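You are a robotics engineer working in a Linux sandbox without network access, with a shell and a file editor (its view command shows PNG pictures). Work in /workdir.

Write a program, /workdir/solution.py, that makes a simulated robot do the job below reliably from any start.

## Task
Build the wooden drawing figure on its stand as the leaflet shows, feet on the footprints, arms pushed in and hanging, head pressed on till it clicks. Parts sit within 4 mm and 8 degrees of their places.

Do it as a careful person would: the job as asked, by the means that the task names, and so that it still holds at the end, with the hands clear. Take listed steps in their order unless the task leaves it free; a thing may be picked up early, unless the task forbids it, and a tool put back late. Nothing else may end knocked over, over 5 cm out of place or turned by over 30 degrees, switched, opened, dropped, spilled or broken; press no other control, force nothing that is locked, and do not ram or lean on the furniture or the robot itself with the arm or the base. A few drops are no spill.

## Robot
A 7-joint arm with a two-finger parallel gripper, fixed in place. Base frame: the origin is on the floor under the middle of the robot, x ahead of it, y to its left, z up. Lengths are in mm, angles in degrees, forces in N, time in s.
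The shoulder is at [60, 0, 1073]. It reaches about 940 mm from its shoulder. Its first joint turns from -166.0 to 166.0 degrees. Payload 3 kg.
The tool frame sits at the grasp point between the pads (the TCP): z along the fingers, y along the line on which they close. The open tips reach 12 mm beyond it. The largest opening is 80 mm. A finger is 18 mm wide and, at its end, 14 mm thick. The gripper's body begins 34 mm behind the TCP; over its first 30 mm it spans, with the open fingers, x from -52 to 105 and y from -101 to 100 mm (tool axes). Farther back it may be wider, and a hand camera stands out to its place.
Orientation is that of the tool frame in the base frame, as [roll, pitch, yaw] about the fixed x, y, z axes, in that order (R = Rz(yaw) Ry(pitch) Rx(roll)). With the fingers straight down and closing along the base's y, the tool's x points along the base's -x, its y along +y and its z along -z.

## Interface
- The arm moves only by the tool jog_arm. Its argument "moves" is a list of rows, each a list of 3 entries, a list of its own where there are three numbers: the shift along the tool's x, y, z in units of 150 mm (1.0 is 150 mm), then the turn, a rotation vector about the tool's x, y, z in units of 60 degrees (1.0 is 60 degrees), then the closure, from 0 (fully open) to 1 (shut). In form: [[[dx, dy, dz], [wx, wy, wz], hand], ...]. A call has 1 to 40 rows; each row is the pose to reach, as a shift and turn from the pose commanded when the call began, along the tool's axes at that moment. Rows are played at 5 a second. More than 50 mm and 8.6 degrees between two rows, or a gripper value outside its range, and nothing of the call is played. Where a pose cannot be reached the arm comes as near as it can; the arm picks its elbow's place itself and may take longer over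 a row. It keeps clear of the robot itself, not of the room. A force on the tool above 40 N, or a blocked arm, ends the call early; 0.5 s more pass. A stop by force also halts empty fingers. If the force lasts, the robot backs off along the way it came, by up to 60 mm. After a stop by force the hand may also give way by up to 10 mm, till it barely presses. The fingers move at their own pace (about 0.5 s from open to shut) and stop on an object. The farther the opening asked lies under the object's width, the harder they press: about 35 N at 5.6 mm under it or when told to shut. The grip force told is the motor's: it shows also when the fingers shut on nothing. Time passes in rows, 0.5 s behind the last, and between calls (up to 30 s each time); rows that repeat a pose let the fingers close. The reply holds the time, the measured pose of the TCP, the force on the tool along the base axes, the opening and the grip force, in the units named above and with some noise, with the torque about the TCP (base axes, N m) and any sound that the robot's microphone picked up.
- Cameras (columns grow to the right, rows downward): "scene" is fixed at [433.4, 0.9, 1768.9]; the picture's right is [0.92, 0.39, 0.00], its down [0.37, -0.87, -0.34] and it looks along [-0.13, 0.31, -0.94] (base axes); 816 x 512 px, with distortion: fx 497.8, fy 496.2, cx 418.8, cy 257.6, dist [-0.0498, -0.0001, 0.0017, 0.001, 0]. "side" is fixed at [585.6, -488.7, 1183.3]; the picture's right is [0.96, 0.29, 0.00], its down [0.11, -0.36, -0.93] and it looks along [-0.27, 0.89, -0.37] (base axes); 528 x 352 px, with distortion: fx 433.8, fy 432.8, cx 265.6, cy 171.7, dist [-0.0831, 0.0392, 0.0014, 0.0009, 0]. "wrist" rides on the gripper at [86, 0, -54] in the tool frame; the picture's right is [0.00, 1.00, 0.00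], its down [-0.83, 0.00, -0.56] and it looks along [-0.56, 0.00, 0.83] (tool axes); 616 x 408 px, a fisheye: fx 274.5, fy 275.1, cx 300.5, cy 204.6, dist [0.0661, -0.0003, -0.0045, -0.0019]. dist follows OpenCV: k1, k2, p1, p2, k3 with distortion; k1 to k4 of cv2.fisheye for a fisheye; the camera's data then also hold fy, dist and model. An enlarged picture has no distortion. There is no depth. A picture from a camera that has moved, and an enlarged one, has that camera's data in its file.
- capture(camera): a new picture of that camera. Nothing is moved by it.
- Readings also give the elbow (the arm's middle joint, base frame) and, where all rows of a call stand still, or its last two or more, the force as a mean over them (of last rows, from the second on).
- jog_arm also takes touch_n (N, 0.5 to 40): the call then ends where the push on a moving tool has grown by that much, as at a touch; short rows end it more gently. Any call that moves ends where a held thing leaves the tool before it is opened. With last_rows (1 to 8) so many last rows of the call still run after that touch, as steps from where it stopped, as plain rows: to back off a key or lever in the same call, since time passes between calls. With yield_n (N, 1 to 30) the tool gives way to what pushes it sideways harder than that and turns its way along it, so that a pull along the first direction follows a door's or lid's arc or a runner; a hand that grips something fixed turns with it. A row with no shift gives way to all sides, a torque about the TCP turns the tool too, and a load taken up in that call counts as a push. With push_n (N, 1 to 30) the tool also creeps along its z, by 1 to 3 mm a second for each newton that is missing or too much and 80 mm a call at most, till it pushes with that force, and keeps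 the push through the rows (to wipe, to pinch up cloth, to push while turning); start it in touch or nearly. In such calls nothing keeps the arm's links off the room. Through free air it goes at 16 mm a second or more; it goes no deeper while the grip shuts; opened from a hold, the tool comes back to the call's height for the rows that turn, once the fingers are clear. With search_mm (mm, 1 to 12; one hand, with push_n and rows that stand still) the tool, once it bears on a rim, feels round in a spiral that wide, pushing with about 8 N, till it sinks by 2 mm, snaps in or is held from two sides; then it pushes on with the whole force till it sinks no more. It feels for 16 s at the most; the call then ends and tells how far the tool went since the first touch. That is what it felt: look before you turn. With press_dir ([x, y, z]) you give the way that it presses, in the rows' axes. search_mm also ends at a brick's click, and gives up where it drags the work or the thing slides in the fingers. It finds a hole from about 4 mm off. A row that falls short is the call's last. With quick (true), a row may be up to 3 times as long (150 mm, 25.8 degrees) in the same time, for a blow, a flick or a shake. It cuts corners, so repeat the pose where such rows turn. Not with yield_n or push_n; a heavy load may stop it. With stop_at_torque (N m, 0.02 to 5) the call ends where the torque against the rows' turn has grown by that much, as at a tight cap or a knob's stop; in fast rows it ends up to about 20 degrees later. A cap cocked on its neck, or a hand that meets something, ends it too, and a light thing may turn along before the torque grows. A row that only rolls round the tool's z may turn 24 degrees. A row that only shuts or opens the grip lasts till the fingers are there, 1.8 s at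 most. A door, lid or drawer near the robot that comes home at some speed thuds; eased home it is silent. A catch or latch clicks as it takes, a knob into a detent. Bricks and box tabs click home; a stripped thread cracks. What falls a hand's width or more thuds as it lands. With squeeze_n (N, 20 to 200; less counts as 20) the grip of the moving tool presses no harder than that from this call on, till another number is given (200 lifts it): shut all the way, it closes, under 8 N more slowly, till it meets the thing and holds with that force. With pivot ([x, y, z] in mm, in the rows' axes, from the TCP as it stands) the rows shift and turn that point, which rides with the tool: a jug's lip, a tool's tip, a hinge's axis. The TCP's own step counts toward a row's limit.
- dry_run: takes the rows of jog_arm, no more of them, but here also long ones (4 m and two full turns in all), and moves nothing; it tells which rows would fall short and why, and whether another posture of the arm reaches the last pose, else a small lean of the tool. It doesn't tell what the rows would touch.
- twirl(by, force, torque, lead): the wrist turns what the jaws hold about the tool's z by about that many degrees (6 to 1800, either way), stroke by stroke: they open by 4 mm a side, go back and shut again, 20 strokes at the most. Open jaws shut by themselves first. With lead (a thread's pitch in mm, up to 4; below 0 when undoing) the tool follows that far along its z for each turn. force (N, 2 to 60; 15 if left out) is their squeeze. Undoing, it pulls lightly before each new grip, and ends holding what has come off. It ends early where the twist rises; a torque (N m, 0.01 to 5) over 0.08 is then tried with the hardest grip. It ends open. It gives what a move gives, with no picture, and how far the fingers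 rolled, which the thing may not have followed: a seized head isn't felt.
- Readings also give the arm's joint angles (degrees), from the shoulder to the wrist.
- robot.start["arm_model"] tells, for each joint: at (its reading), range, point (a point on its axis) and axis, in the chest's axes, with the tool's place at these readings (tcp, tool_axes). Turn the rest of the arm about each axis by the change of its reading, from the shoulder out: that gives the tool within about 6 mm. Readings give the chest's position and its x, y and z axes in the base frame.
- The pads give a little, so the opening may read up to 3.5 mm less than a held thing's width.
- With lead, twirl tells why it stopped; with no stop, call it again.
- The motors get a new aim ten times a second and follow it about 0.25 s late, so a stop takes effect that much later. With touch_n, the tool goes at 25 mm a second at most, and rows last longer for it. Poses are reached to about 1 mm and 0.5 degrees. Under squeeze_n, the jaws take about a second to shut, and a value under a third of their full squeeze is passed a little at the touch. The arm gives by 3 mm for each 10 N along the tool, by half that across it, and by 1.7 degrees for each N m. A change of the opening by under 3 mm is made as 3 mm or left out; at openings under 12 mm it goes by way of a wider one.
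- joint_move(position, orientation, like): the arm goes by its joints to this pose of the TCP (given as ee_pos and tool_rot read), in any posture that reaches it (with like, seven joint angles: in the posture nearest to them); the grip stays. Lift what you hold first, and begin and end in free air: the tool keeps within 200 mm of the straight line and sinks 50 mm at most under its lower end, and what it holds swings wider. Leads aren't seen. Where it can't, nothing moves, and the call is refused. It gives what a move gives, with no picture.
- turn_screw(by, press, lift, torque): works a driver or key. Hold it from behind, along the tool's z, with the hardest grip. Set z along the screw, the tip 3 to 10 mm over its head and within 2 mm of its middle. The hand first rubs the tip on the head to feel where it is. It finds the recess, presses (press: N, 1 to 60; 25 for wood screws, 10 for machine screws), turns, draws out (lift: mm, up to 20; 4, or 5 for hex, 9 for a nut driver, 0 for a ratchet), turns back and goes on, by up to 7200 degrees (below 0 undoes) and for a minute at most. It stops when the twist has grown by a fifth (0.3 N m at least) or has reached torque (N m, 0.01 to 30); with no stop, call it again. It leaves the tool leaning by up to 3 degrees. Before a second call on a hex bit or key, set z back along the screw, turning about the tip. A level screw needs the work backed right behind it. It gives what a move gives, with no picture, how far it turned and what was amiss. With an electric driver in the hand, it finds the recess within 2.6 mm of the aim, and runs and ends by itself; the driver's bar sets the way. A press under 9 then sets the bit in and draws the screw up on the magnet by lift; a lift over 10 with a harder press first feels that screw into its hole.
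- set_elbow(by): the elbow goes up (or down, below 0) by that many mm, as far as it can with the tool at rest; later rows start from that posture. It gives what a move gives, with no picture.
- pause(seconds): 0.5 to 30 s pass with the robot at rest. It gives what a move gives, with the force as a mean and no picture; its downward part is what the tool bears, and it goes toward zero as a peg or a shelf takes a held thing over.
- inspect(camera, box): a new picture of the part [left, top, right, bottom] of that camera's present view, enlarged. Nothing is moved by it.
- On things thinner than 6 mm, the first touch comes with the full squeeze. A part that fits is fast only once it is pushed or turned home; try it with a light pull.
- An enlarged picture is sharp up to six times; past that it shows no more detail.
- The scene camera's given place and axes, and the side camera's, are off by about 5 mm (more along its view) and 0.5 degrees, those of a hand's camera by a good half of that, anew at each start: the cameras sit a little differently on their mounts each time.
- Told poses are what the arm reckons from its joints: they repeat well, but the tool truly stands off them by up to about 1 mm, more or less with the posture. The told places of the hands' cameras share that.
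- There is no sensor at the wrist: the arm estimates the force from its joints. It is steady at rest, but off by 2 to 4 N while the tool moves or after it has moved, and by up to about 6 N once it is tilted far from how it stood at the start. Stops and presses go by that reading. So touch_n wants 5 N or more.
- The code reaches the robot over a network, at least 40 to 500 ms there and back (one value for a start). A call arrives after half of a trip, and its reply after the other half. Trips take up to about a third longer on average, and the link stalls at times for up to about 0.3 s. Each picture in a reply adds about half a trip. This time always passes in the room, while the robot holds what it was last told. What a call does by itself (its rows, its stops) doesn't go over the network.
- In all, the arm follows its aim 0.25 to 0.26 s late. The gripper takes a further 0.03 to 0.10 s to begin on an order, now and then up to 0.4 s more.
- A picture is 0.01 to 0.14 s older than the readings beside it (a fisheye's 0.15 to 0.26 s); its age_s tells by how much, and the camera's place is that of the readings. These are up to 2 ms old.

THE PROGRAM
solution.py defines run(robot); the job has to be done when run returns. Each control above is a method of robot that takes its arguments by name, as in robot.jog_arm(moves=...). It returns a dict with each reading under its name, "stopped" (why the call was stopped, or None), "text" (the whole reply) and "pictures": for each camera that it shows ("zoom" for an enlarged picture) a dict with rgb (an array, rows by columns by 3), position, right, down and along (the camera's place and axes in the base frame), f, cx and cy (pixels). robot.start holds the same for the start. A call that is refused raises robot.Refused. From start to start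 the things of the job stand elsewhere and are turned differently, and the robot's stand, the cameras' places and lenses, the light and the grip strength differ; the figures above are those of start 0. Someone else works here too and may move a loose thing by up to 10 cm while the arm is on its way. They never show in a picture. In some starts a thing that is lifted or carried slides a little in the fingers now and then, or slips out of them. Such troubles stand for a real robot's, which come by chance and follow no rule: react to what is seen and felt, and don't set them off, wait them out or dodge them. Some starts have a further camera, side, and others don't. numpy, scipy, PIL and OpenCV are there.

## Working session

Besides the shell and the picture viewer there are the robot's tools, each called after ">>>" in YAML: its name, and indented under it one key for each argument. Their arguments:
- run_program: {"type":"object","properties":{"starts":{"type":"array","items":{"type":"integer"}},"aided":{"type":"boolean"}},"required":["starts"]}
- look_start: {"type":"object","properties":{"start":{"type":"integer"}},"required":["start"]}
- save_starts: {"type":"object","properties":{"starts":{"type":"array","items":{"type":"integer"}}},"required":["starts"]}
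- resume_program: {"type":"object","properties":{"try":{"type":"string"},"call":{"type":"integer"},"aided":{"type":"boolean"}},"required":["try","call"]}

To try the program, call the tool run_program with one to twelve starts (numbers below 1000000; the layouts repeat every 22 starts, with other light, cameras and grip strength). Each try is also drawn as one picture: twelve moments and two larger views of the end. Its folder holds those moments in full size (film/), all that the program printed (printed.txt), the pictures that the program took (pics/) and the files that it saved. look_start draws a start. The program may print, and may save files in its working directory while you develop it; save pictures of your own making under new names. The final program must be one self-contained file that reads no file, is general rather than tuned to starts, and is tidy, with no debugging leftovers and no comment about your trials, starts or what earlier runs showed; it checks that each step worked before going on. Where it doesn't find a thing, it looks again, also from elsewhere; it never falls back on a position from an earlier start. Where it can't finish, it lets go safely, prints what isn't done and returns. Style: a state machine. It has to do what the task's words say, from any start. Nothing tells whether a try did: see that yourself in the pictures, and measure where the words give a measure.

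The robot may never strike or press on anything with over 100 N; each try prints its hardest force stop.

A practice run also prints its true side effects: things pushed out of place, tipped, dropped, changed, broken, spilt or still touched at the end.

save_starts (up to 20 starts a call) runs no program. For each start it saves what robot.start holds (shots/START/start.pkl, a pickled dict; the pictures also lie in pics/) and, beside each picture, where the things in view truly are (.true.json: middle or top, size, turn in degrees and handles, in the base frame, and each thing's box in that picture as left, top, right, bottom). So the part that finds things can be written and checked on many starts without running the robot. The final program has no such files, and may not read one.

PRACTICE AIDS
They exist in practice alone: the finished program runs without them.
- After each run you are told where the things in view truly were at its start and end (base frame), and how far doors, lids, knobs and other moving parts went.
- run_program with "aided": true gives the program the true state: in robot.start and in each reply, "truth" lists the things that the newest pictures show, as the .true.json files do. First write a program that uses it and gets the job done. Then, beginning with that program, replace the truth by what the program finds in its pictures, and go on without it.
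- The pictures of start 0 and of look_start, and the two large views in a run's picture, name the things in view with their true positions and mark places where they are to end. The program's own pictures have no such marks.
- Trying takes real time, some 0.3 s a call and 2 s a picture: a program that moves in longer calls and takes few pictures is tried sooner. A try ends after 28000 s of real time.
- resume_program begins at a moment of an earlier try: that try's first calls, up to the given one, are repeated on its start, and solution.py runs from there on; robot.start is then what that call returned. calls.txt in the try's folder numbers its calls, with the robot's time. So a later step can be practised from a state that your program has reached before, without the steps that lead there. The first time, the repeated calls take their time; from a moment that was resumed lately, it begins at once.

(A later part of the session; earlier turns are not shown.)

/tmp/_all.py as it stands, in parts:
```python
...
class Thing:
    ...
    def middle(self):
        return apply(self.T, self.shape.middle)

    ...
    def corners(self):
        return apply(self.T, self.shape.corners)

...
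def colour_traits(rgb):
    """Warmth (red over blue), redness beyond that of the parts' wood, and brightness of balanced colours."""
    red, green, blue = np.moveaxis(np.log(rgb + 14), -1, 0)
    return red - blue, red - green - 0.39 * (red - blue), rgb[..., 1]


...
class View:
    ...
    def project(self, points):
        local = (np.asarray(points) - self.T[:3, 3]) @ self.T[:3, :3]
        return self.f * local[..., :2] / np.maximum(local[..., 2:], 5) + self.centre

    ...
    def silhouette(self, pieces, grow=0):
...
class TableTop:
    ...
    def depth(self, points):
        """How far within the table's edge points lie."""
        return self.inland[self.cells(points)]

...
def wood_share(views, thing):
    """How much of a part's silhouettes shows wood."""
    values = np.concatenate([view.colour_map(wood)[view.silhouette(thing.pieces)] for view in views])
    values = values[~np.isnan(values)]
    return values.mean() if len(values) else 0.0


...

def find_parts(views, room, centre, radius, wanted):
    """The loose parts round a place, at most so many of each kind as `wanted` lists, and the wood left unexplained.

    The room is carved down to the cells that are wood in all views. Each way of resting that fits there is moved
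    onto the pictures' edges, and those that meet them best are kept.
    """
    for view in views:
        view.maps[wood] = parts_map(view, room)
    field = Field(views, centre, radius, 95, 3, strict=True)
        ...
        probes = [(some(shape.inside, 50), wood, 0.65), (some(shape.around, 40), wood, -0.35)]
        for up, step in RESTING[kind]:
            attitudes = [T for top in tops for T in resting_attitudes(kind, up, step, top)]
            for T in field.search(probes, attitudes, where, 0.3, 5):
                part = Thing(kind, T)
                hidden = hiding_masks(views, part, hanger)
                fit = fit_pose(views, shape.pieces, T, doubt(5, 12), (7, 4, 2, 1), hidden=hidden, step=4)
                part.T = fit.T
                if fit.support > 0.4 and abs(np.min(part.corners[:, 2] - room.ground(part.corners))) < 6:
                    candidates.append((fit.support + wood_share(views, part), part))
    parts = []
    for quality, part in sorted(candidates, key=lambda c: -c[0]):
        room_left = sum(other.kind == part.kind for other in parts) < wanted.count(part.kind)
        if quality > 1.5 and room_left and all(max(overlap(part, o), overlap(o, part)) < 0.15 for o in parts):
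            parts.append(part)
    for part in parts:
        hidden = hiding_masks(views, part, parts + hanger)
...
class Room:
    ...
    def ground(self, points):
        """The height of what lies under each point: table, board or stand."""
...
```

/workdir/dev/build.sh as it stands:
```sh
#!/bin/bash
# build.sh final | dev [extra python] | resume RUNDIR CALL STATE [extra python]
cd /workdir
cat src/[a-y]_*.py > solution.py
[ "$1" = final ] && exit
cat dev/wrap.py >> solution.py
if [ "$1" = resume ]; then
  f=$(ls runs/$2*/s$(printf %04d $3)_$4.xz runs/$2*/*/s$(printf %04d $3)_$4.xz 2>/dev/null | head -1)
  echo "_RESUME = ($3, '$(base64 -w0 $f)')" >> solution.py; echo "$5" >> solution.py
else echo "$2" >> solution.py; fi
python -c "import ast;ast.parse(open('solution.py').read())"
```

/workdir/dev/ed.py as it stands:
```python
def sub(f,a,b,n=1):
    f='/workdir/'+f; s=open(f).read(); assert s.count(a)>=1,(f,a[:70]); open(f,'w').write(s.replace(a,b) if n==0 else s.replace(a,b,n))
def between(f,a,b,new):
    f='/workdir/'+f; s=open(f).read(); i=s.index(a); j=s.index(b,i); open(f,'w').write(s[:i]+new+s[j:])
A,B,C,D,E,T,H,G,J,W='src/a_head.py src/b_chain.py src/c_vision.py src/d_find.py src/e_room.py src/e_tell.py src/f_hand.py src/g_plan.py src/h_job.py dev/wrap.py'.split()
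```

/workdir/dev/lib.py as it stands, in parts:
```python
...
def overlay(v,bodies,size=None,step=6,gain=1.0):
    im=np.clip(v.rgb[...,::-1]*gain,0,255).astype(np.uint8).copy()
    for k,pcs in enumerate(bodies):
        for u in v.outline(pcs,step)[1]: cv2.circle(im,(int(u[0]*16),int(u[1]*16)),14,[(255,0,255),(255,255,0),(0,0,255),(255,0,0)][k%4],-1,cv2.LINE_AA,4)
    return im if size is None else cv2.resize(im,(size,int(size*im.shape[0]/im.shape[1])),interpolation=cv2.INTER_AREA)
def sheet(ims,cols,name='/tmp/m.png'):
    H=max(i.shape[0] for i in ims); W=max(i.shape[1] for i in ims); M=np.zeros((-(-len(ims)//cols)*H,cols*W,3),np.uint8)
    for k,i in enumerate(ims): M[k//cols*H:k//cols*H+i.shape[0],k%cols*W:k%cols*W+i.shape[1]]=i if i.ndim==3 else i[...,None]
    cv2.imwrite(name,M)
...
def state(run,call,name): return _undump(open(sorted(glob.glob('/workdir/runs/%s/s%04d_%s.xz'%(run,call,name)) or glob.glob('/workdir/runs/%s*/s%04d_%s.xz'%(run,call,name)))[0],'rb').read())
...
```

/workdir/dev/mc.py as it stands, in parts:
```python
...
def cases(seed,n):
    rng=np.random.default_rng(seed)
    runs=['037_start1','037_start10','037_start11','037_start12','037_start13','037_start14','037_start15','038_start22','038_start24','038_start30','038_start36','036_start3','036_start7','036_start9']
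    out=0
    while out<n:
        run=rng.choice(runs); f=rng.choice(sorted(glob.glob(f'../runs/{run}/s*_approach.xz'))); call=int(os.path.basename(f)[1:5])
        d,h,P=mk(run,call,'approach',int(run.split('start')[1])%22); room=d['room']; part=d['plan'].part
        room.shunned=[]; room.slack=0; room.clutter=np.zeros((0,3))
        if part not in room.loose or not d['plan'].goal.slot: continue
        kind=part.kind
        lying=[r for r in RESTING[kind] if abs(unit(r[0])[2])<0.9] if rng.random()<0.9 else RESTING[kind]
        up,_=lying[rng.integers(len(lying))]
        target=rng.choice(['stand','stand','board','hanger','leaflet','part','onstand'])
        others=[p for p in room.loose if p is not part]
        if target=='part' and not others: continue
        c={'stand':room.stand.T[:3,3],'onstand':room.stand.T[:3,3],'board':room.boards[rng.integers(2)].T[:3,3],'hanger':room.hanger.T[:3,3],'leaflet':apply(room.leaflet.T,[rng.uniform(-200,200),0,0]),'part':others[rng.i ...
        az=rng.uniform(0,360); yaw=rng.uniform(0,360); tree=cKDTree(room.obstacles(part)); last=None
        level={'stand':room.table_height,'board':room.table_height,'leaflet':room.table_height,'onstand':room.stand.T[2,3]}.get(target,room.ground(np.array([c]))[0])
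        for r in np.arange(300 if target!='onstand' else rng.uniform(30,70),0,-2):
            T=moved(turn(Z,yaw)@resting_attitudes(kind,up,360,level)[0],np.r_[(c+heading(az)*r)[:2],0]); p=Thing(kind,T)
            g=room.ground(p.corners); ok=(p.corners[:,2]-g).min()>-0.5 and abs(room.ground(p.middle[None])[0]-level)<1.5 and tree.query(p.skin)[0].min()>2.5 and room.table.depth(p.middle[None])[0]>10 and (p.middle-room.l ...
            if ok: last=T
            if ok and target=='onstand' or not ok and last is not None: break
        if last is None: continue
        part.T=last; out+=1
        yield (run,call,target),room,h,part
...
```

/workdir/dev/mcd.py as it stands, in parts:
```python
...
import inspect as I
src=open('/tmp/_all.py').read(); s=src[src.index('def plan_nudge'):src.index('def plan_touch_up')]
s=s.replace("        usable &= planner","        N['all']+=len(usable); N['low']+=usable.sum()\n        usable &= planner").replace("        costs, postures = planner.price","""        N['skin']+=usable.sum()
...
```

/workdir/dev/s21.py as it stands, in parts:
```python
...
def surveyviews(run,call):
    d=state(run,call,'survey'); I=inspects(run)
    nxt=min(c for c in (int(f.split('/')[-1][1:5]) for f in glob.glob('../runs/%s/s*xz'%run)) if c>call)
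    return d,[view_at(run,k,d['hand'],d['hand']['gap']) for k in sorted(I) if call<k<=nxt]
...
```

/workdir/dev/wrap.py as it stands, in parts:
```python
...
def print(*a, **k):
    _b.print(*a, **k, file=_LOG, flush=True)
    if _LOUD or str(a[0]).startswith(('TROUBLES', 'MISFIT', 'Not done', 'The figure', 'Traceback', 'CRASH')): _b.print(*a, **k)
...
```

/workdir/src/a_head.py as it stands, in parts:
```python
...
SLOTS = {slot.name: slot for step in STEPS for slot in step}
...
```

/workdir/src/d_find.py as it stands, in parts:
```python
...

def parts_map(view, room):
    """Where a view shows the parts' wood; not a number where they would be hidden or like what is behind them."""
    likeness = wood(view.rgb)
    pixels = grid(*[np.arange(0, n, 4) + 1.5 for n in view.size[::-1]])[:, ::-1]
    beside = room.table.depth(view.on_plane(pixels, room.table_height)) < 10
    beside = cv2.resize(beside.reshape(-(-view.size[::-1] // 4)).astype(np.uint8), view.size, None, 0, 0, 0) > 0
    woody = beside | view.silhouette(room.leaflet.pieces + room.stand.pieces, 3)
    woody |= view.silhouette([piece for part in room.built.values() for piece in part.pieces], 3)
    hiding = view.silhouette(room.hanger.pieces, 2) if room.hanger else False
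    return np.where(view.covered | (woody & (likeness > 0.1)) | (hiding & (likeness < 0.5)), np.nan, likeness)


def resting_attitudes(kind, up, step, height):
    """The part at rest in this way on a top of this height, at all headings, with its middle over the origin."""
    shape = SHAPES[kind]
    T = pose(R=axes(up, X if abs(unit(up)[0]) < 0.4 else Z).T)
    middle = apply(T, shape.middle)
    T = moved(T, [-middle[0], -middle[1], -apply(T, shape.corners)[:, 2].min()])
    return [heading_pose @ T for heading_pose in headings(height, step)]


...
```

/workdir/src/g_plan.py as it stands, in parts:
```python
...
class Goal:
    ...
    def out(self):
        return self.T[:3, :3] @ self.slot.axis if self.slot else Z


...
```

>>> resume_program:
  try: "038_start28"
  call: 665

```text
start 28: the program ran to its end; ended at 1652 s after 672 calls; force stops 0; side effects: none; picture: runs/040_start28/film.png
truly, at the start (base frame, mm): figure stand middle [410.0, 378.0, 761.0], turned -38.0 degrees; wooden lower leg middle [267.0, 687.0, 799.0], turned 117.0 degrees; wooden thigh middle [202.0, 662.0, 791.0], turned -61.0 degrees; wooden arm middle [698.0, 114.0, 754.0], turned -28.0 degrees; wooden lower leg middle [12.0, 575.0, 799.0], turned -3.0 degrees; wooden thigh middle [194.0, 721.0, 791.0], turned -31.0 degrees; wooden arm middle [661.0, 242.0, 752.0], turned 128.0 degrees; wooden hip block middle [463.0, 182.0, 784.0], turned -33.0 degrees; wooden waist ball middle [122.0, 730.0, 758.0], turned -98.0 degrees; wooden chest block middle [737.0, 196.0, 786.0], turned -21.0 degrees; wooden head middle [624.0, 114.0, 762.0], turned 159.0 degrees; drawing figure leaflet middle [514.0, 670.0, 873.0], turned -44.0 degrees; body parts board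 middle [577.0, 191.0, 820.0], turned -48.0 degrees; leg parts board middle [140.0, 642.0, 749.0], turned -45.0 degrees
truly, at the end (base frame, mm): figure stand middle [410.0, 378.0, 761.0], turned -39.0 degrees; wooden lower leg middle [415.0, 359.0, 812.0], turned -42.0 degrees; wooden thigh middle [396.0, 389.0, 889.0], turned -118.0 degrees; wooden arm middle [521.0, 452.0, 751.0], turned -177.0 degrees; wooden lower leg middle [389.0, 379.0, 812.0], turned -39.0 degrees; wooden thigh middle [423.0, 367.0, 889.0], turned 170.0 degrees; wooden arm middle [662.0, 242.0, 752.0], turned 128.0 degrees; wooden hip block middle [310.0, 205.0, 757.0], turned -135.0 degrees; wooden waist ball middle [305.0, 211.0, 757.0], turned -136.0 degrees; wooden chest block middle [400.0, 244.0, 758.0], turned 16.0 degrees; wooden head middle [414.0, 195.0, 764.0], turned 16.0 degrees
TROUBLES ['691 check: the hip block is not to be seen in its place', '843 check: the hip block is not to be seen in its place']
MISFIT {'left lower leg': [0.4, -2.9], 'right lower leg': [0.6, 0.1], 'right thigh': [0.3, 0.0], 'left thigh': [0.2, 0.0]}
Not done: the hip block is not on the figure; the waist ball is not on the figure; the chest block is not on the figure; the head is not on the figure; the right arm is not on the figure; the left arm is not on the figure.
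```

```bash
cd /workdir; grep -v "built " runs/040_start28/log.txt | cut -c1-200 | head -40; ls runs/040_start28/*.xz | head -12 | xargs -n1 basename | tr '\n' ' '; cat dev/s21.py
```

```text
  PLAN right arm tilt 95 cost 5.17 | z -66.0 open 14/30 tw 0 | pick lean 5 | place lean 47 from 112 cam up spin -45 | exit [ 0.  0. 50.]
[665|0s|5] recover
[666|838s|6] find_figure
[678|852s|16] check
  TROUBLE check: the hip block is not to be seen in its place
[691|864s|28] recover
[692|867s|29] find_figure
[703|879s|37] check
[718|895s|49] choose
[718|895s|49] survey
    parts [('chest block', [400, 244, 760], 83), ('arm', [521, 453, 749], 90), ('waist ball', [335, 202, 759], 88)] strays 1101
[744|927s|68] choose
[744|927s|68] survey
    parts [('head', [414, 195, 762], 86), ('chest block', [400, 244, 760], 81), ('arm', [661, 242, 754], 92), ('arm', [521, 453, 750], 87)] strays 1877
[770|958s|89] choose
  PLAN right lower leg tilt 0 cost 3.92 | z 71.7 open 21/37 tw 0 over | pick lean 70 | place lean 70 from 144 cam up spin 0 | exit 
[770|958s|92] approach
[779|972s|100] reach_in
[782|976s|103] take
[783|978s|104] set_right
    press 7 -> h 0.2 F [-2.2, 0.8, -0.3] gap 19.2
[785|980s|107] release
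[788|984s|109] check
[802|1000s|123] choose
[802|1000s|123] search
[802|1000s|123] survey
    parts [('head', [414, 195, 763], 86), ('chest block', [400, 244, 760], 81), ('arm', [662, 242, 754], 91), ('arm', [521, 452, 750], 87)] strays 1870
[827|1030s|143] choose
[827|1030s|143] search
[827|1030s|143] check
  TROUBLE check: the hip block is not to be seen in its place
[843|1051s|156] recover
[844|1052s|157] find_figure
[858|1069s|167] check
[869|1081s|175] choose
[869|1081s|175] survey
    parts [('head', [414, 195, 762], 84), ('chest block', [400, 244, 760], 82), ('arm', [662, 242, 754], 91), ('arm', [521, 452, 751], 87)] strays 1889
[890|1103s|190] choose
[890|1103s|190] search
[890|1103s|190] survey
s0665_recover.xz s0678_check.xz s0691_recover.xz s0703_check.xz s0718_choose.xz s0718_survey.xz s0744_choose.xz s0744_survey.xz s0770_approach.xz s0770_choose.xz s0788_check.xz s0802_choose.xz from s14 import *
def surveyviews(run,call):
    d=state(run,call,'survey'); I=inspects(run)
    nxt=min(c for c in (int(f.split('/')[-1][1:5]) for f in glob.glob('../runs/%s/s*xz'%run)) if c>call)
    return d,[view_at(run,k,d['hand'],d['hand']['gap']) for k in sorted(I) if call<k<=nxt]
if __name__=='__main__':
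  run='037_start14'
  d=state(run,1434,'approach'); room=d['room']; part=d['plan'].part; vs=[view_at(run,k,d['hand'],30) for k in (1436,1440)]
  for n in (1,2): fit=measure_loose(vs[:n],room,part); print([v.call for v in vs[:n]],fit.support,rotation_vector((invert(part.T)@fit.T)[:3,:3])); part.T=fit.T
  d=state(run,1451,'check_hold'); v=view_at(run,1451,d['hand'],12.6); part=Thing('arm',v.at@d['hand']['load'].T); fit=measure_held(v,d['room'],v.at,part); print(fit.support,rotation_vector((invert(part.T)@fit.T)[:3,:3]))
  for call in (754,1273,1405):
    d,views=surveyviews(run,call); room=d['room']; c=d['zones'][0]; print(call,len(views),c,[b.T[:3,3].round() for b in room.boards])
    parts,left=find_parts(views,room,c,290,['arm','arm']); print([(p.middle.round(),p.T[2,:3].round(2)) for p in parts],len(left))
    if call==1273:
        ims=[]
        for v in views:
            u=v.project(np.array([451,-340,755.])).astype(int); im=overlay(v,[p.pieces for p in parts]); m=v.maps[wood]; m=np.where(np.isnan(m),90,m*255).astype(np.uint8)
            crop=lambda a: cv2.resize(cv2.getRectSubPix(a,(260,260),tuple(map(float,u))),(300,300))
            ims.append((crop(im),crop(m)))
        sheet([a for a,b in ims]+[b for a,b in ims],len(ims))
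```

```bash
cd /workdir/dev; cat > s28.py <<'E'
from s21 import *
d,views=surveyviews('040_start28',718); room=d['room']; c=d['zones'][0]; print(len(views),c,room.table.depth(np.array([[310,205,750.]])))
src=open('/tmp/_all.py').read(); s=src[src.index('def find_parts'):src.index('# ----',src.index('def find_parts'))]
s=s.replace("                if fit.support > 0.4 and","                if np.linalg.norm(part.middle-[310,205,757])<45: print(kind,up,part.middle.round(),part.T[:3,2].round(2),'sup %.2f wood %.2f low %.1f'%(fit.support,wood_share(views,part),np.min(part.corners[:, 2] - room.ground(part.corners))))\n                if fit.support > 0.4 and")
exec(s)
parts,left=find_parts(views,room,c,290,['hip block','waist ball','chest block','head','arm','arm'])
ims=[]
for v in views:
    u=v.project(np.array([310,205,757.])).astype(int); im=overlay(v,[p.pieces for p in parts]); m=v.maps[wood]; m=np.where(np.isnan(m),90,m*255).astype(np.uint8)
    crop=lambda a: cv2.resize(cv2.getRectSubPix(a,(200,200),tuple(map(float,u))),(260,260))
    ims.append((crop(im),crop(m)))
sheet([a for a,b in ims]+[b for a,b in ims],len(ims))
E
python3 s28.py
```

```text
5 [351.3  490.4  748.33] [11.31]
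head (0.97, 0, 0.22) [326. 204. 759.] [-0.94  0.34  0.08] sup 0.38 wood 0.95 low 4.6
head [0. 0. 1.] [333. 204. 765.] [0.11 0.08 0.99] sup 0.44 wood 0.85 low -1.2
head [0. 0. 1.] [311. 211. 763.] [ 0.19 -0.07  0.98] sup 0.37 wood 0.94 low -3.1
waist ball [0. 0. 1.] [330. 200. 759.] [-0.02  0.02  1.  ] sup 0.50 wood 1.00 low 10.1
waist ball [1. 0. 0.] [335. 202. 764.] [0.7  0.71 0.05] sup 0.60 wood 0.99 low 7.9
waist ball [1. 0. 0.] [335. 201. 762.] [-0.69 -0.72  0.04] sup 0.58 wood 0.99 low 5.8
```

View /tmp/m.png

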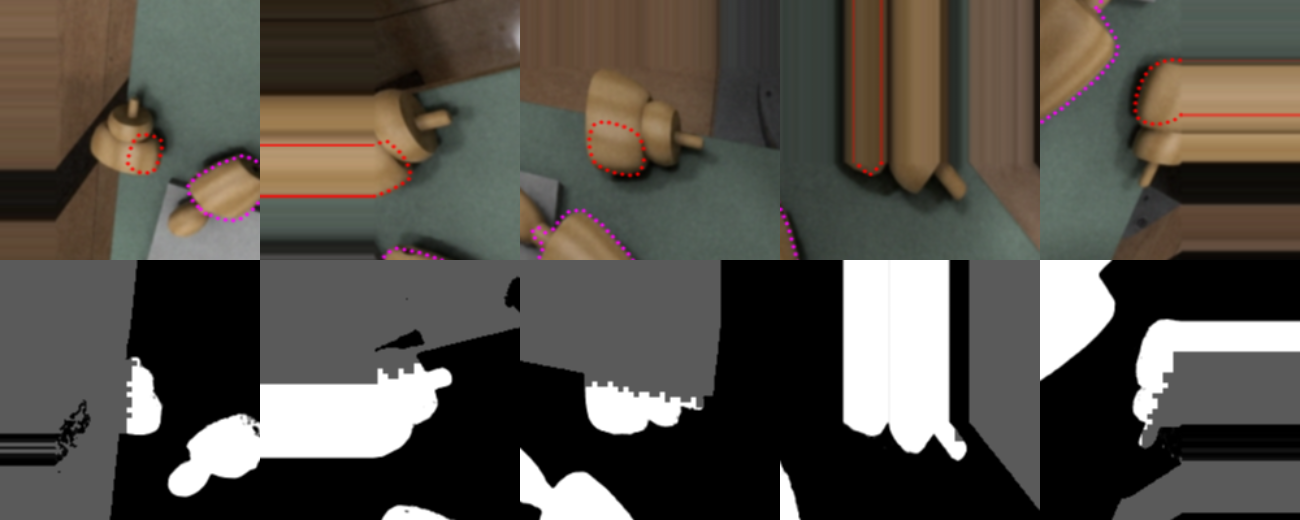

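```bash
cd /workdir/dev; sed -i "s/surveyviews('040_start28',718)/surveyviews('040_start28',802)/" s28.py; python3 s28.py; cat ../src/c_vision.py
```

```text
5 [409.47 377.61 748.33] [11.31]
head (0.97, 0, 0.22) [326. 204. 759.] [-0.94  0.34 -0.02] sup 0.35 wood 0.97 low 4.3
head (0.97, 0, 0.22) [328. 203. 759.] [ 0.78 -0.61  0.12] sup 0.56 wood 0.97 low 5.1
head [0. 0. 1.] [331. 201. 761.] [-0.03 -0.19  0.98] sup 0.45 wood 0.97 low -5.5
head [0. 0. 1.] [308. 209. 761.] [ 0.01 -0.18  0.98] sup 0.30 wood 0.97 low -5.1
chest block [0. 0. 1.] [321. 199. 766.] [ 0.02 -0.12  0.99] sup 0.35 wood 0.86 low -11.5
chest block [0. 0. 1.] [320. 201. 767.] [-0.06 -0.06  1.  ] sup 0.33 wood 0.86 low -10.1
hip block [0. 0. 1.] [321. 204. 781.] [0.   0.11 0.99] sup 0.40 wood 0.97 low 5.3
hip block [0. 1. 0.] [315. 181. 762.] [-0.31 -0.95 -0.1 ] sup 0.36 wood 0.94 low 7.1
waist ball [0. 0. 1.] [334. 197. 760.] [0.04 0.08 1.  ] sup 0.46 wood 0.98 low 10.2
waist ball (0.5, 0, 0.87) [333. 198. 762.] [-0.44  0.02  0.9 ] sup 0.49 wood 0.99 low 8.1
waist ball [1. 0. 0.] [336. 197. 760.] [ 0.99 -0.09  0.04] sup 0.38 wood 0.97 low 4.1
waist ball [1. 0. 0.] [334. 198. 760.] [ 0.06 -0.99 -0.11] sup 0.46 wood 0.99 low 4.3


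# ---------------------------------------------------------------------------------------------------- pictures

def ramp(x, low, high):
    return np.clip((x - low) / (high - low), 0, 1)


def colour_traits(rgb):
    """Warmth (red over blue), redness beyond that of the parts' wood, and brightness of balanced colours."""
    red, green, blue = np.moveaxis(np.log(rgb + 14), -1, 0)
    return red - blue, red - green - 0.39 * (red - blue), rgb[..., 1]


def wood(rgb):
    warmth, redness, light = colour_traits(rgb)
    return ramp(warmth, 0.17, 0.31) * ramp(redness, 0.1, 0.055) * ramp(redness, -0.115, -0.07) * ramp(light, 12, 28)


def cream(rgb):
    warmth, redness, light = colour_traits(rgb)
    return ramp(redness, 0.03, -0.02) * ramp(warmth, 0.03, 0.1) * ramp(light, 30, 50)


def brown(rgb):
    return ramp(colour_traits(rgb)[1], 0.015, 0.05)


def green(rgb):
    warmth, redness, _ = colour_traits(rgb)
    return ramp(redness, -0.04, -0.08) * ramp(warmth, 0.2, 0.12)


def grey(rgb):
    warmth, redness, light = colour_traits(rgb)
    return ramp(np.abs(redness), 0.07, 0.04) * ramp(warmth, 0.22, 0.12) * ramp(light, 45, 75)


def dark(rgb):
    warmth, redness, light = colour_traits(rgb)
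    return ramp(light, 125, 85) * ramp(warmth, 0.08, 0.0) * ramp(redness, -0.07, -0.04)


def white_balance(rgb, otherwise):
    """Channel gains that make the grey boards neutral, judged from the green table top."""
    pixels = cv2.blur(rgb, (5, 5))[::4, ::4].reshape(-1, 3) + 1.0
    u, v = np.log(pixels[:, 0] / pixels[:, 1]), np.log(pixels[:, 2] / pixels[:, 1])
    table = (u + v < -0.18) & (u < 0.02) & (pixels[:, 1] > 60) & (pixels[:, 1] < 235)
    if table.mean() < 0.04:
        return otherwise
    return np.exp([-0.145 - np.median(u[table]), 0, -0.09 - np.median(v[table])])


def balanced(rgb, gains):
    """Balanced colours; where bright light has cut off the red, it is made up from green and blue."""
    colours = (rgb * gains).astype(np.float32)
    red = (colours[..., 1] + 14) ** (1 / 0.61) / (colours[..., 2] + 14) ** (0.39 / 0.61) - 14
    colours[..., 0] = np.where(rgb[..., 0] > 243, np.maximum(colours[..., 0], red), colours[..., 0])
    return colours


def camera_pose(picture):
    R = np.column_stack([picture["right"], picture["down"], picture["along"]])
    return pose(picture["position"], Rotation.from_matrix(R).as_matrix())


class View:
    """A picture without distortion, with its camera's pose; `covered` marks where the hand is in the way."""

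    def __init__(self, picture, gains):
        rgb, self.f = picture["rgb"], picture["f"]
        self.centre = np.array([picture["cx"], picture["cy"]], float)
        self.size = np.array(rgb.shape[1::-1])
        if any(picture.get("dist", ())):
            K = np.array([[self.f, 0, self.centre[0]], [0, picture["fy"], self.centre[1]], [0, 0, 1]])
            plain = np.array([[self.f, 0, self.centre[0]], [0, self.f, self.centre[1]], [0, 0, 1]])
            rgb = cv2.undistort(rgb, K, np.array(picture["dist"], float), None, plain)
        self.gains = white_balance(rgb, gains)
        self.rgb = cv2.GaussianBlur(balanced(rgb, self.gains), (0, 0), 0.8)
        self.told = self.T = camera_pose(picture)
        self.covered = np.zeros(rgb.shape[:2], bool)
        self.maps = {}

    def colour_map(self, colour):
        """How much each pixel has this colour; not a number where it tells nothing."""
        if colour not in self.maps:
            self.maps[colour] = np.where(self.covered, np.nan, colour(self.rgb)).astype(np.float32)
        return self.maps[colour]

    def project(self, points):
        local = (np.asarray(points) - self.T[:3, 3]) @ self.T[:3, :3]
        return self.f * local[..., :2] / np.maximum(local[..., 2:], 5) + self.centre

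    def sample(self, image, pixels, outside):
        """The image's values at these pixels."""
        column, row = np.moveaxis(np.rint(pixels).astype(int), -1, 0)
        within = (column >= 0) & (row >= 0) & (column < self.size[0]) & (row < self.size[1])
        return np.where(within, image[row * within, column * within], outside)

    def on_plane(self, pixels, height):
        rays = np.column_stack([(pixels - self.centre) / self.f, np.ones(len(pixels))]) @ self.T[:3, :3].T
        return self.T[:3, 3] + rays * ((height - self.T[2, 3]) / np.minimum(rays[:, 2:], -1e-3))

    def scale(self, point):
        """Pixels for each mm at this point."""
        return self.f / max((point - self.T[:3, 3]) @ self.T[:3, 2], 5)

    def silhouette(self, pieces, grow=0):
        mask = np.zeros(self.covered.shape, np.uint8)
        for piece in pieces:
            if ((piece - self.T[:3, 3]) @ self.T[:3, 2]).max() > 5:
                hull = cv2.convexHull(np.rint(np.clip(self.project(piece), -2e4, 2e4) * 8).astype(np.int32))
                cv2.fillConvexPoly(mask, hull, 1, shift=3)
        if grow:
            mask = cv2.dilate(mask, cv2.getStructuringElement(cv2.MORPH_ELLIPSE, (2 * grow + 1,) * 2))
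        return mask > 0

    def outline(self, pieces, step):
        """Points on the outline of a body, with their pixels and outward normals in the picture."""
        found, polygons = [], []
        for number, piece in enumerate(pieces):
            pixels = self.project(piece)
            hull = cv2.convexHull(pixels.astype(np.float32), returnPoints=False)[:, 0]
            if len(hull) < 3:
                continue
            sides = pixels[np.roll(hull, -1)] - pixels[hull]
            lengths = np.linalg.norm(sides, axis=1) + 1e-9
            normals = sides[:, ::-1] * [1, -1] / lengths[:, None]
            ends = np.cumsum(lengths)
            stations = np.arange(step / 2, min(ends[-1], 1500 * step), step)
            side = np.searchsorted(ends, stations)
            back = ((ends[side] - stations) / lengths[side])[:, None]
            points = piece[hull[side]] * back + piece[np.roll(hull, -1)[side]] * (1 - back)
            found.append(np.column_stack([points, normals[side], np.full(len(side), number)]))
            polygons.append((number, normals, np.sum(normals * pixels[hull], 1)))
        found = np.vstack(found + [np.zeros((0, 6))])
        points, normals, owner = found[:, :3], found[:, 3:5], found[:, 5]
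        pixels = self.project(points)
        free = np.ones(len(points), bool)
        for number, sides, offsets in polygons:
            free &= (owner == number) | (((pixels + normals) @ sides.T - offsets).max(1) > 0)
        return points[free], pixels[free], normals[free]

    def edges(self, pixels, normals, reach, colour):
        """Along each normal, the offset to the likeliest edge of a body of this colour, and how clear it is."""
        steps = np.arange(-reach - 4, reach + 5)
        line = (pixels[:, None] + steps[:, None] * normals[:, None]).astype(np.float32)
        rgb = cv2.remap(self.rgb, line[..., 0], line[..., 1], cv2.INTER_LINEAR, borderMode=cv2.BORDER_REPLICATE)
        likeness, level = colour(rgb), np.log(rgb + 30)
        i, rows = np.arange(4, len(steps) - 4), np.arange(len(pixels))
        jump = level[:, i + 1] - level[:, i - 1]
        change = np.linalg.norm(jump - 0.6 * jump.mean(2, keepdims=True), axis=2)
        inner, outer = (likeness[:, i - 2] + likeness[:, i - 3]) / 2, (likeness[:, i + 3] + likeness[:, i + 4]) / 2
        clear = inner * (1 - 0.8 * outer) * change / (change + 0.06)
        best = np.argmax(clear * np.exp(-0.5 * (steps[i] / reach) ** 2), 1)
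        at = i[best]
        first, last = rgb[rows, at - 3], rgb[rows, at + 3]
        span = (first - last)[:, None]
        share = np.sum((rgb[rows[:, None], at[:, None] + np.arange(-2, 3)] - last[:, None]) * span, 2)
        share = np.clip(share / (np.sum(span ** 2, 2) + 1e-6), 0, 1)
        return steps[at] - 2.5 + share.sum(1), clear[rows, best]

    def match(self, pieces, reach, colour, hidden, step):
        """Outline points that can be seen, their normals, the offsets to the edges and the edges' clearness."""
        points, pixels, normals = self.outline(pieces, step)
        seen = ~(self.sample(hidden, pixels - 3 * normals, True) | self.sample(hidden, pixels + 3 * normals, True))
        if not seen.any():
            return points[seen], normals[seen], np.zeros(0), np.zeros(0)
        return (points[seen], normals[seen]) + self.edges(pixels[seen], normals[seen], reach, colour)

    def pull(self, points, normals):
        """How many pixels each point moves along its normal for each mm that it moves in the room."""
        local = (points - self.T[:3, 3]) @ self.T[:3, :3]
        slope = np.column_stack([normals, -np.sum(normals * local[:, :2], 1) / local[:, 2]])
        return (slope * (self.f / local[:, 2:])) @ self.T[:3, :3].T


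def doubt(along, about, R=np.eye(3)):
    """The weight of a guess of a pose that is this many mm and degrees unsure, along and about the axes R."""
    weight = np.zeros((6, 6))
    weight[:3, :3] = R @ np.diag(np.ones(3) / np.square(along)) @ R.T
    weight[3:, 3:] = R @ np.diag(np.ones(3) / np.square(about)) @ R.T
    return weight


@dataclass
class Fit:
    T: np.ndarray
    support: float
    seen: int


def edge_equations(view, pieces, about, reach, colour, hidden, step):
    """One row for each outline point: how it moves with the body (6 numbers), its offset from the edge, the edge's
    clearness, and the offsets that count as usual and as right."""
    scale = view.scale(about)
    span = int(np.clip(reach * scale, 3, 70))
    points, normals, offsets, clear = view.match(pieces, span, colour, hidden, step)
    pull, ones = view.pull(points, normals), np.ones(len(points))
    return np.column_stack([pull, np.radians(np.cross(points - about, pull)), offsets, clear,
                            ones * max(0.7, span / 5), ones * max(1.5, 0.3 * scale)])


def robust_move(rows, weight, away):
    """The move that best meets the rows and a guess, heeding stray rows little, and which rows it meets."""
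    J, (offsets, clear, spread, tolerance) = rows[:, :-4], rows[:, -4:].T
    move = np.zeros(len(away))
    for widen in (3, 2, 1.4, 1, 1):
        trust = ramp(clear, 0.05, 0.45) / (1 + ((offsets - J @ move) / (spread * widen)) ** 2) ** 1.5
        trust = trust / (2 * spread) ** 2
        move = np.linalg.solve((J.T * trust) @ J + weight, (J.T * trust) @ offsets - weight @ away)
    return move, (np.abs(offsets - J @ move) < tolerance) & (clear > 0.08)


def fit_pose(views, pieces, guess, weight, reaches, colour=wood, hidden=None, step=5, pivot=None):
    """Moves a body from a guess till its outline lies on the edges in the views, sought within `reaches` (mm).

    The guess's weight holds for the body's middle or for `pivot`. The result's support is the share of the visible
    outline that found an edge.
    """
    hidden = hidden or [view.covered for view in views]
    corners = np.vstack(pieces)
    middle = (corners.min(0) + corners.max(0)) / 2 if pivot is None else pivot
    T, agreed = guess, np.zeros(0)
    for reach in reaches:
        about, placed = apply(T, middle), [apply(T, p) for p in pieces]
        rows = np.vstack([edge_equations(view, placed, about, reach, colour, mask, step)
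                          for view, mask in zip(views, hidden)])
        away = np.r_[about - apply(guess, middle), rotation_vector(T[:3, :3] @ guess[:3, :3].T)]
        move, agreed = robust_move(rows, weight, away)
        T = moved(turn(move[3:], 1, about) @ T, move[:3])
    return Fit(T, float(agreed.mean()) if len(agreed) else 0.0, len(agreed))


def fit_mount(views, stand):
    """How the hand camera truly sits on its mount, from views of the footprints; with the fit of the stand.

    The unknowns are the stand's move, the mount's error and, for each view, how far the arm stands off its readings.
    """
    spread = np.r_[50, 50, 50, 0.01, 0.01, 50, 2.5, 2.5, 4, 0.35, 0.35, 0.35, np.full(3 * len(views), 0.5)]
    error = np.zeros(len(spread))
    for reach in (10, 8, 6, 4, 2, 1, 0.6, 0.6):
        mount, about, rows = moved(turn(error[9:12], 1), error[6:9]), stand[:3, 3], []
        for view, stray, own in zip(views, error[12:].reshape(-1, 3), np.eye(len(views))):
            view.T = moved(view.told @ mount, stray)
            body = edge_equations(view, [apply(stand, p) for p in FOOTPRINTS], about, reach, cream, view.covered, 6)
            pull, R = body[:, :3], view.T[:3, :3]
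            swing = body[:, 3:6] + np.radians(np.cross(about - view.T[:3, 3], pull))
            rows.append(np.column_stack([body[:, :6], -pull @ R, -swing @ R, np.kron(own, -pull), body[:, 6:]]))
        move, agreed = robust_move(np.vstack(rows), np.diag(spread ** -2), error)
        stand = moved(turn(move[3:6], 1, about) @ stand, move[:3])
        error[6:] += move[6:]
    return mount, Fit(stand, float(agreed.mean()) if len(agreed) else 0.0, len(agreed))
```

View /tmp/m.png

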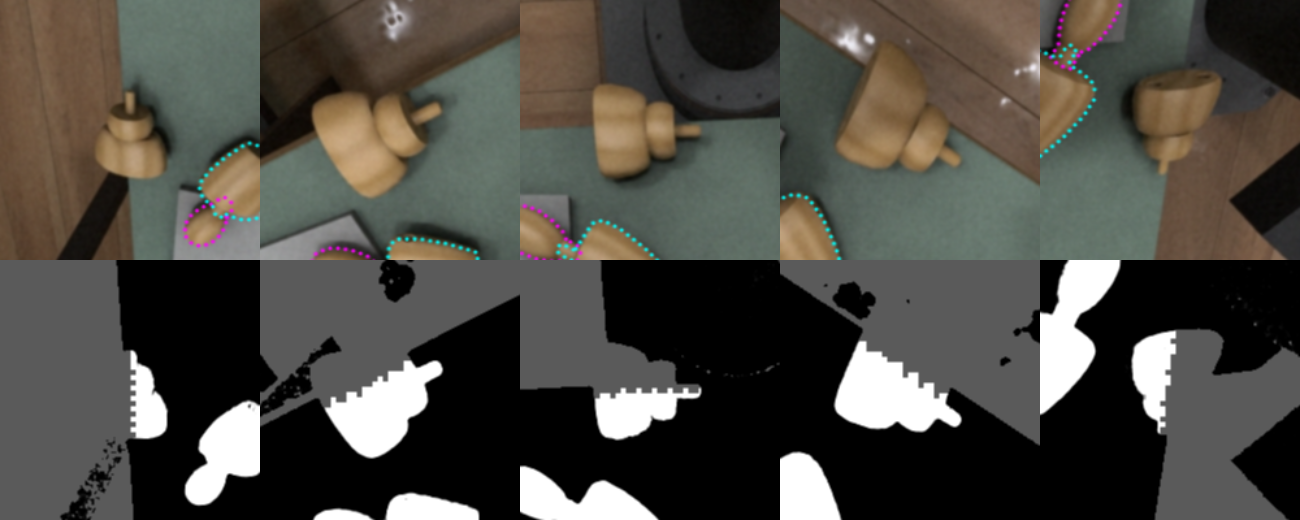

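```bash
cd /workdir; cat > /tmp/e4.py <<'E'
import sys; sys.path.insert(0,'/workdir/dev')
from ed import *
sub(T,'''    woody = beside | view.silhouette(room.leaflet.pieces + room.stand.pieces, 3)
''','''    if (floor := beside & (likeness > 0.1)).any():
        _, redness, light = colour_traits(view.rgb)
        beside &= (redness > np.median(redness[floor]) - 0.035) | (light < np.median(light[floor]))
    woody = beside | view.silhouette(room.leaflet.pieces + room.stand.pieces, 3)
''')
E
python3 /tmp/e4.py; cd dev; python3 s28.py; cat > s29.py <<'E'
from s21 import *
import os,sys
new=parts_map; old_src=open('/tmp/src_038/e_tell.py').read(); exec(old_src[old_src.index('def parts_map'):old_src.index('def resting_att')]); old=parts_map
runs=sorted(glob.glob('../runs/03[78]_*'))[int(sys.argv[1])::2]
for d in runs:
    run=os.path.basename(d)
    for f in sorted(glob.glob(d+'/s*_survey.xz'))[:2]:
        call=int(os.path.basename(f)[1:5]); dd,views=surveyviews(run,call); room=dd['room']; c=dd['zones'][0]; out=[]
        room.hanger=state(run,int(os.path.basename(sorted(glob.glob(d+'/s*_approach.xz'))[0])[1:5]),'approach')['room'].hanger
        for parts_map in (old,new):
            parts,left=find_parts(views,room,c,290,[s.kind for s in SLOTS.values()]); out.append((len(parts),len(left)))
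        print(run,call,out,flush=True)
E
export OMP_NUM_THREADS=1 OPENBLAS_NUM_THREADS=1; (python3 s29.py 0 > /tmp/a.txt 2>&1 &); python3 s29.py 1 > /tmp/b.txt 2>&1; sleep 45; cat /tmp/a.txt /tmp/b.txt
```

```text
5 [409.47 377.61 748.33] [11.31]
head (0.97, 0, 0.22) [326. 204. 759.] [-0.94  0.34 -0.02] sup 0.35 wood 0.97 low 4.3
head (0.97, 0, 0.22) [328. 203. 759.] [ 0.78 -0.61  0.12] sup 0.56 wood 0.97 low 5.1
head [0. 0. 1.] [331. 201. 761.] [-0.03 -0.19  0.98] sup 0.45 wood 0.97 low -5.5
head [0. 0. 1.] [308. 209. 761.] [ 0.01 -0.18  0.98] sup 0.30 wood 0.97 low -5.1
hip block [0. 0. 1.] [321. 204. 781.] [0.   0.11 0.99] sup 0.40 wood 0.97 low 5.3
hip block [0. 1. 0.] [315. 181. 762.] [-0.31 -0.95 -0.1 ] sup 0.36 wood 0.94 low 7.1
chest block [0. 0. 1.] [321. 199. 766.] [ 0.02 -0.12  0.99] sup 0.35 wood 0.86 low -11.5
chest block [0. 0. 1.] [320. 201. 767.] [-0.06 -0.06  1.  ] sup 0.33 wood 0.86 low -10.1
waist ball [0. 0. 1.] [334. 197. 760.] [0.04 0.08 1.  ] sup 0.46 wood 0.98 low 10.2
waist ball (0.5, 0, 0.87) [333. 198. 762.] [-0.44  0.02  0.9 ] sup 0.49 wood 0.99 low 8.1
waist ball [1. 0. 0.] [336. 197. 760.] [ 0.99 -0.09  0.04] sup 0.38 wood 0.97 low 4.1
waist ball [1. 0. 0.] [334. 198. 760.] [ 0.06 -0.99 -0.11] sup 0.46 wood 0.99 low 4.3
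Traceback (most recent call last):
  File "/workdir/dev/s29.py", line 3, in <module>
    new=parts_map; old_src=open('/tmp/src_038/e_tell.py').read(); exec(old_src[old_src.index('def parts_map'):old_src.index('def resting_att')]); old=parts_map
                                                                               ~~~~~~~~~~~~~^^^^^^^^^^^^^^^^^
ValueError: substring not found
Traceback (most recent call last):
  File "/workdir/dev/s29.py", line 3, in <module>
    new=parts_map; old_src=open('/tmp/src_038/e_tell.py').read(); exec(old_src[old_src.index('def parts_map'):old_src.index('def resting_att')]); old=parts_map
                                                                               ~~~~~~~~~~~~~^^^^^^^^^^^^^^^^^
ValueError: substring not foundTraceback (most recent call last):
  File "/tmp/e4.py", line 3, in <module>
    sub(T,'''    woody = beside | view.silhouette(room.leaflet.pieces + room.stand.pieces, 3)
    ~~~^^^^^^^^^^^^^^^^^^^^^^^^^^^^^^^^^^^^^^^^^^^^^^^^^^^^^^^^^^^^^^^^^^^^^^^^^^^^^^^^^^^^^^
    ''','''    if (floor := beside & (likeness > 0.1)).any():
    ^^^^^^^^^^^^^^^^^^^^^^^^^^^^^^^^^^^^^^^^^^^^^^^^^^^^^^^^^
    ...<2 lines>...
        woody = beside | view.silhouette(room.leaflet.pieces + room.stand.pieces, 3)
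        ^^^^^^^^^^^^^^^^^^^^^^^^^^^^^^^^^^^^^^^^^^^^^^^^^^^^^^^^^^^^^^^^^^^^^^^^^^^^
    ''')
    ^^^^
  File "/workdir/dev/ed.py", line 2, in sub
    f='/workdir/'+f; s=open(f).read(); assert s.count(a)>=1,(f,a[:70]); open(f,'w').write(s.replace(a,b) if n==0 else s.replace(a,b,n))
                                              ^^^^^^^^^^^^^
AssertionError: ('/workdir/src/e_tell.py', '    woody = beside | view.silhouette(room.leaflet.pieces + room.stand.')
```

```bash
cd /workdir; grep -n "^def " src/e_tell.py | head -3; sed -i 's/^sub(T,/sub(D,/' /tmp/e4.py; python3 /tmp/e4.py; cd dev; sed -i 's#src_038/e_tell.py#src_038/d_find.py#' s29.py; python3 s28.py | grep hip; export OMP_NUM_THREADS=1 OPENBLAS_NUM_THREADS=1; (python3 s29.py 0 > /tmp/a.txt 2>&1 &); python3 s29.py 1 > /tmp/b.txt 2>&1; sleep 30; cat /tmp/a.txt /tmp/b.txt
```

```text
9:def best_fit(fit_from, guess, other_guesses, rivals=()):
20:def rolled(part):
25:def reconcile(groups, room):
hip block [0. 0. 1.] [324. 193. 781.] [-0.02  0.04  1.  ] sup 0.45 wood 0.96 low 5.9
hip block [0. 0. 1.] [313. 196. 785.] [-0.05 -0.    1.  ] sup 0.37 wood 0.99 low 9.5
hip block [0. 1. 0.] [315. 181. 762.] [-0.31 -0.95 -0.1 ] sup 0.36 wood 0.96 low 7.1
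hip block [0. 1. 0.] [310. 204. 756.] [-0.7   0.71 -0.02] sup 0.78 wood 0.99 low -1.1
037_start1 39 [(5, 43), (5, 43)]
037_start1 63 [(5, 0), (5, 0)]
037_start11 39 [(5, 0), (5, 0)]
037_start11 61 [(5, 0), (5, 0)]
037_start13 39 [(5, 0), (5, 0)]
037_start13 61 [(5, 0), (5, 0)]
037_start15 44 [(5, 0), (5, 0)]
037_start15 66 [(5, 0), (5, 0)]
038_start24 39 [(5, 0), (5, 0)]
038_start24 60 [(5, 0), (5, 0)]
038_start28 39 [(5, 0), (5, 0)]
038_start28 61 [(5, 0), (5, 0)]
038_start36 38 [(5, 0), (5, 0)]
038_start36 60 [(5, 0), (5, 0)]
037_start10 39 [(5, 0), (5, 0)]
037_start10 61 [(5, 0), (5, 0)]
037_start12 39 [(5, 0), (5, 0)]
037_start12 62 [(5, 0), (5, 0)]
037_start14 39 [(5, 0), (5, 0)]
037_start14 61 [(5, 0), (5, 0)]
038_start22 39 [(5, 26), (5, 26)]
038_start22 61 [(5, 0), (5, 0)]
038_start26 42 [(5, 5), (5, 5)]
038_start26 65 [(5, 17), (5, 17)]
038_start30 38 [(5, 2), (5, 2)]
038_start30 59 [(5, 0), (5, 0)]
```

```bash
cd /workdir; dev/build.sh resume 038_start28 665 recover
```

```text
(no output)
```

>>> resume_program:
  try: "038_start28"
  call: 665

```text
start 28: the program ran to its end; ended at 2100 s after 1020 calls; force stops 6, the hardest at 60 N; side effects: none; picture: runs/041_start28/film.png
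truly, at the start (base frame, mm): figure stand middle [410.0, 378.0, 761.0], turned -38.0 degrees; wooden lower leg middle [267.0, 687.0, 799.0], turned 117.0 degrees; wooden thigh middle [202.0, 662.0, 791.0], turned -61.0 degrees; wooden arm middle [698.0, 114.0, 754.0], turned -28.0 degrees; wooden lower leg middle [12.0, 575.0, 799.0], turned -3.0 degrees; wooden thigh middle [194.0, 721.0, 791.0], turned -31.0 degrees; wooden arm middle [661.0, 242.0, 752.0], turned 128.0 degrees; wooden hip block middle [463.0, 182.0, 784.0], turned -33.0 degrees; wooden waist ball middle [122.0, 730.0, 758.0], turned -98.0 degrees; wooden chest block middle [737.0, 196.0, 786.0], turned -21.0 degrees; wooden head middle [624.0, 114.0, 762.0], turned 159.0 degrees; drawing figure leaflet middle [514.0, 670.0, 873.0], turned -44.0 degrees; body parts board middle [577.0, 191.0, 820.0], turned -48.0 degrees; leg parts board middle [140.0, 642.0, 749.0], turned -45.0 degrees
truly, at the end (base frame, mm): figure stand middle [410.0, 378.0, 761.0], turned -38.0 degrees; wooden lower leg middle [415.0, 358.0, 812.0], turned -40.0 degrees; wooden thigh middle [396.0, 382.0, 890.0], turned -149.0 degrees; wooden arm middle [323.0, 541.0, 747.0], turned 172.0 degrees; wooden lower leg middle [388.0, 379.0, 813.0], turned -48.0 degrees; wooden thigh middle [423.0, 368.0, 889.0], turned 174.0 degrees; wooden arm middle [662.0, 242.0, 752.0], turned 128.0 degrees; wooden hip block middle [380.0, 360.0, 949.0], turned 45.0 degrees; wooden waist ball middle [380.0, 358.0, 957.0], turned -115.0 degrees; wooden chest block middle [375.0, 348.0, 1002.0], turned -147.0 degrees; wooden head middle [371.0, 336.0, 1052.0], turned -142.0 degrees
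TROUBLES ['748 check: the chest block is not to be seen in its place', '831 check: the waist ball is not to be seen in its place', '893 approach: the thigh is not where it was', '921 approach: the arm was stopped: stopped in row 3: the force on the tool', '928 approach: the arm was stopped: stopped in row 4: the force on the tool', '972 check: the hip block is not to be seen in its place', '1035 reach_in: the fingers met something on the way to the lower leg', '1063 approach: the arm was stopped: the force on the tool passed its limit ', '1068 approach: the arm was stopped: the force on the tool passed its limit ', '1076 approach: the arm was stopped: stopped in row 3: the force on the tool', '1087 approach: the thigh is not where it was', '1117 approach: the arm was stopped: stopped in row 4: the force on the tool', '1162 check: the right thigh is not to be seen in its place']
MISFIT {'left lower leg': [-0.1, -0.9], 'right lower leg': [1.0, -7.6], 'left thigh': [-0.0, 0.0]}
Not done: the right thigh is not on the figure; the hip block is not on the figure; the waist ball is not on the figure; the chest block is not on the figure; the head is not on the figure; the right arm is not on the figure; the left arm is not on the figure.
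```

```bash
cd /workdir; awk '/^\[718\|/{f=1} f{print} /^\[93[0-9]\|/{exit}' runs/041_start28/log.txt | grep -v "lower leg  *n[46]\|left lower leg\|right lower leg n" | cut -c1-190 | grep -v "^\[.*\] \(choose\|reach_in\|take\|carry\)$"
```

```text
(no output)
```

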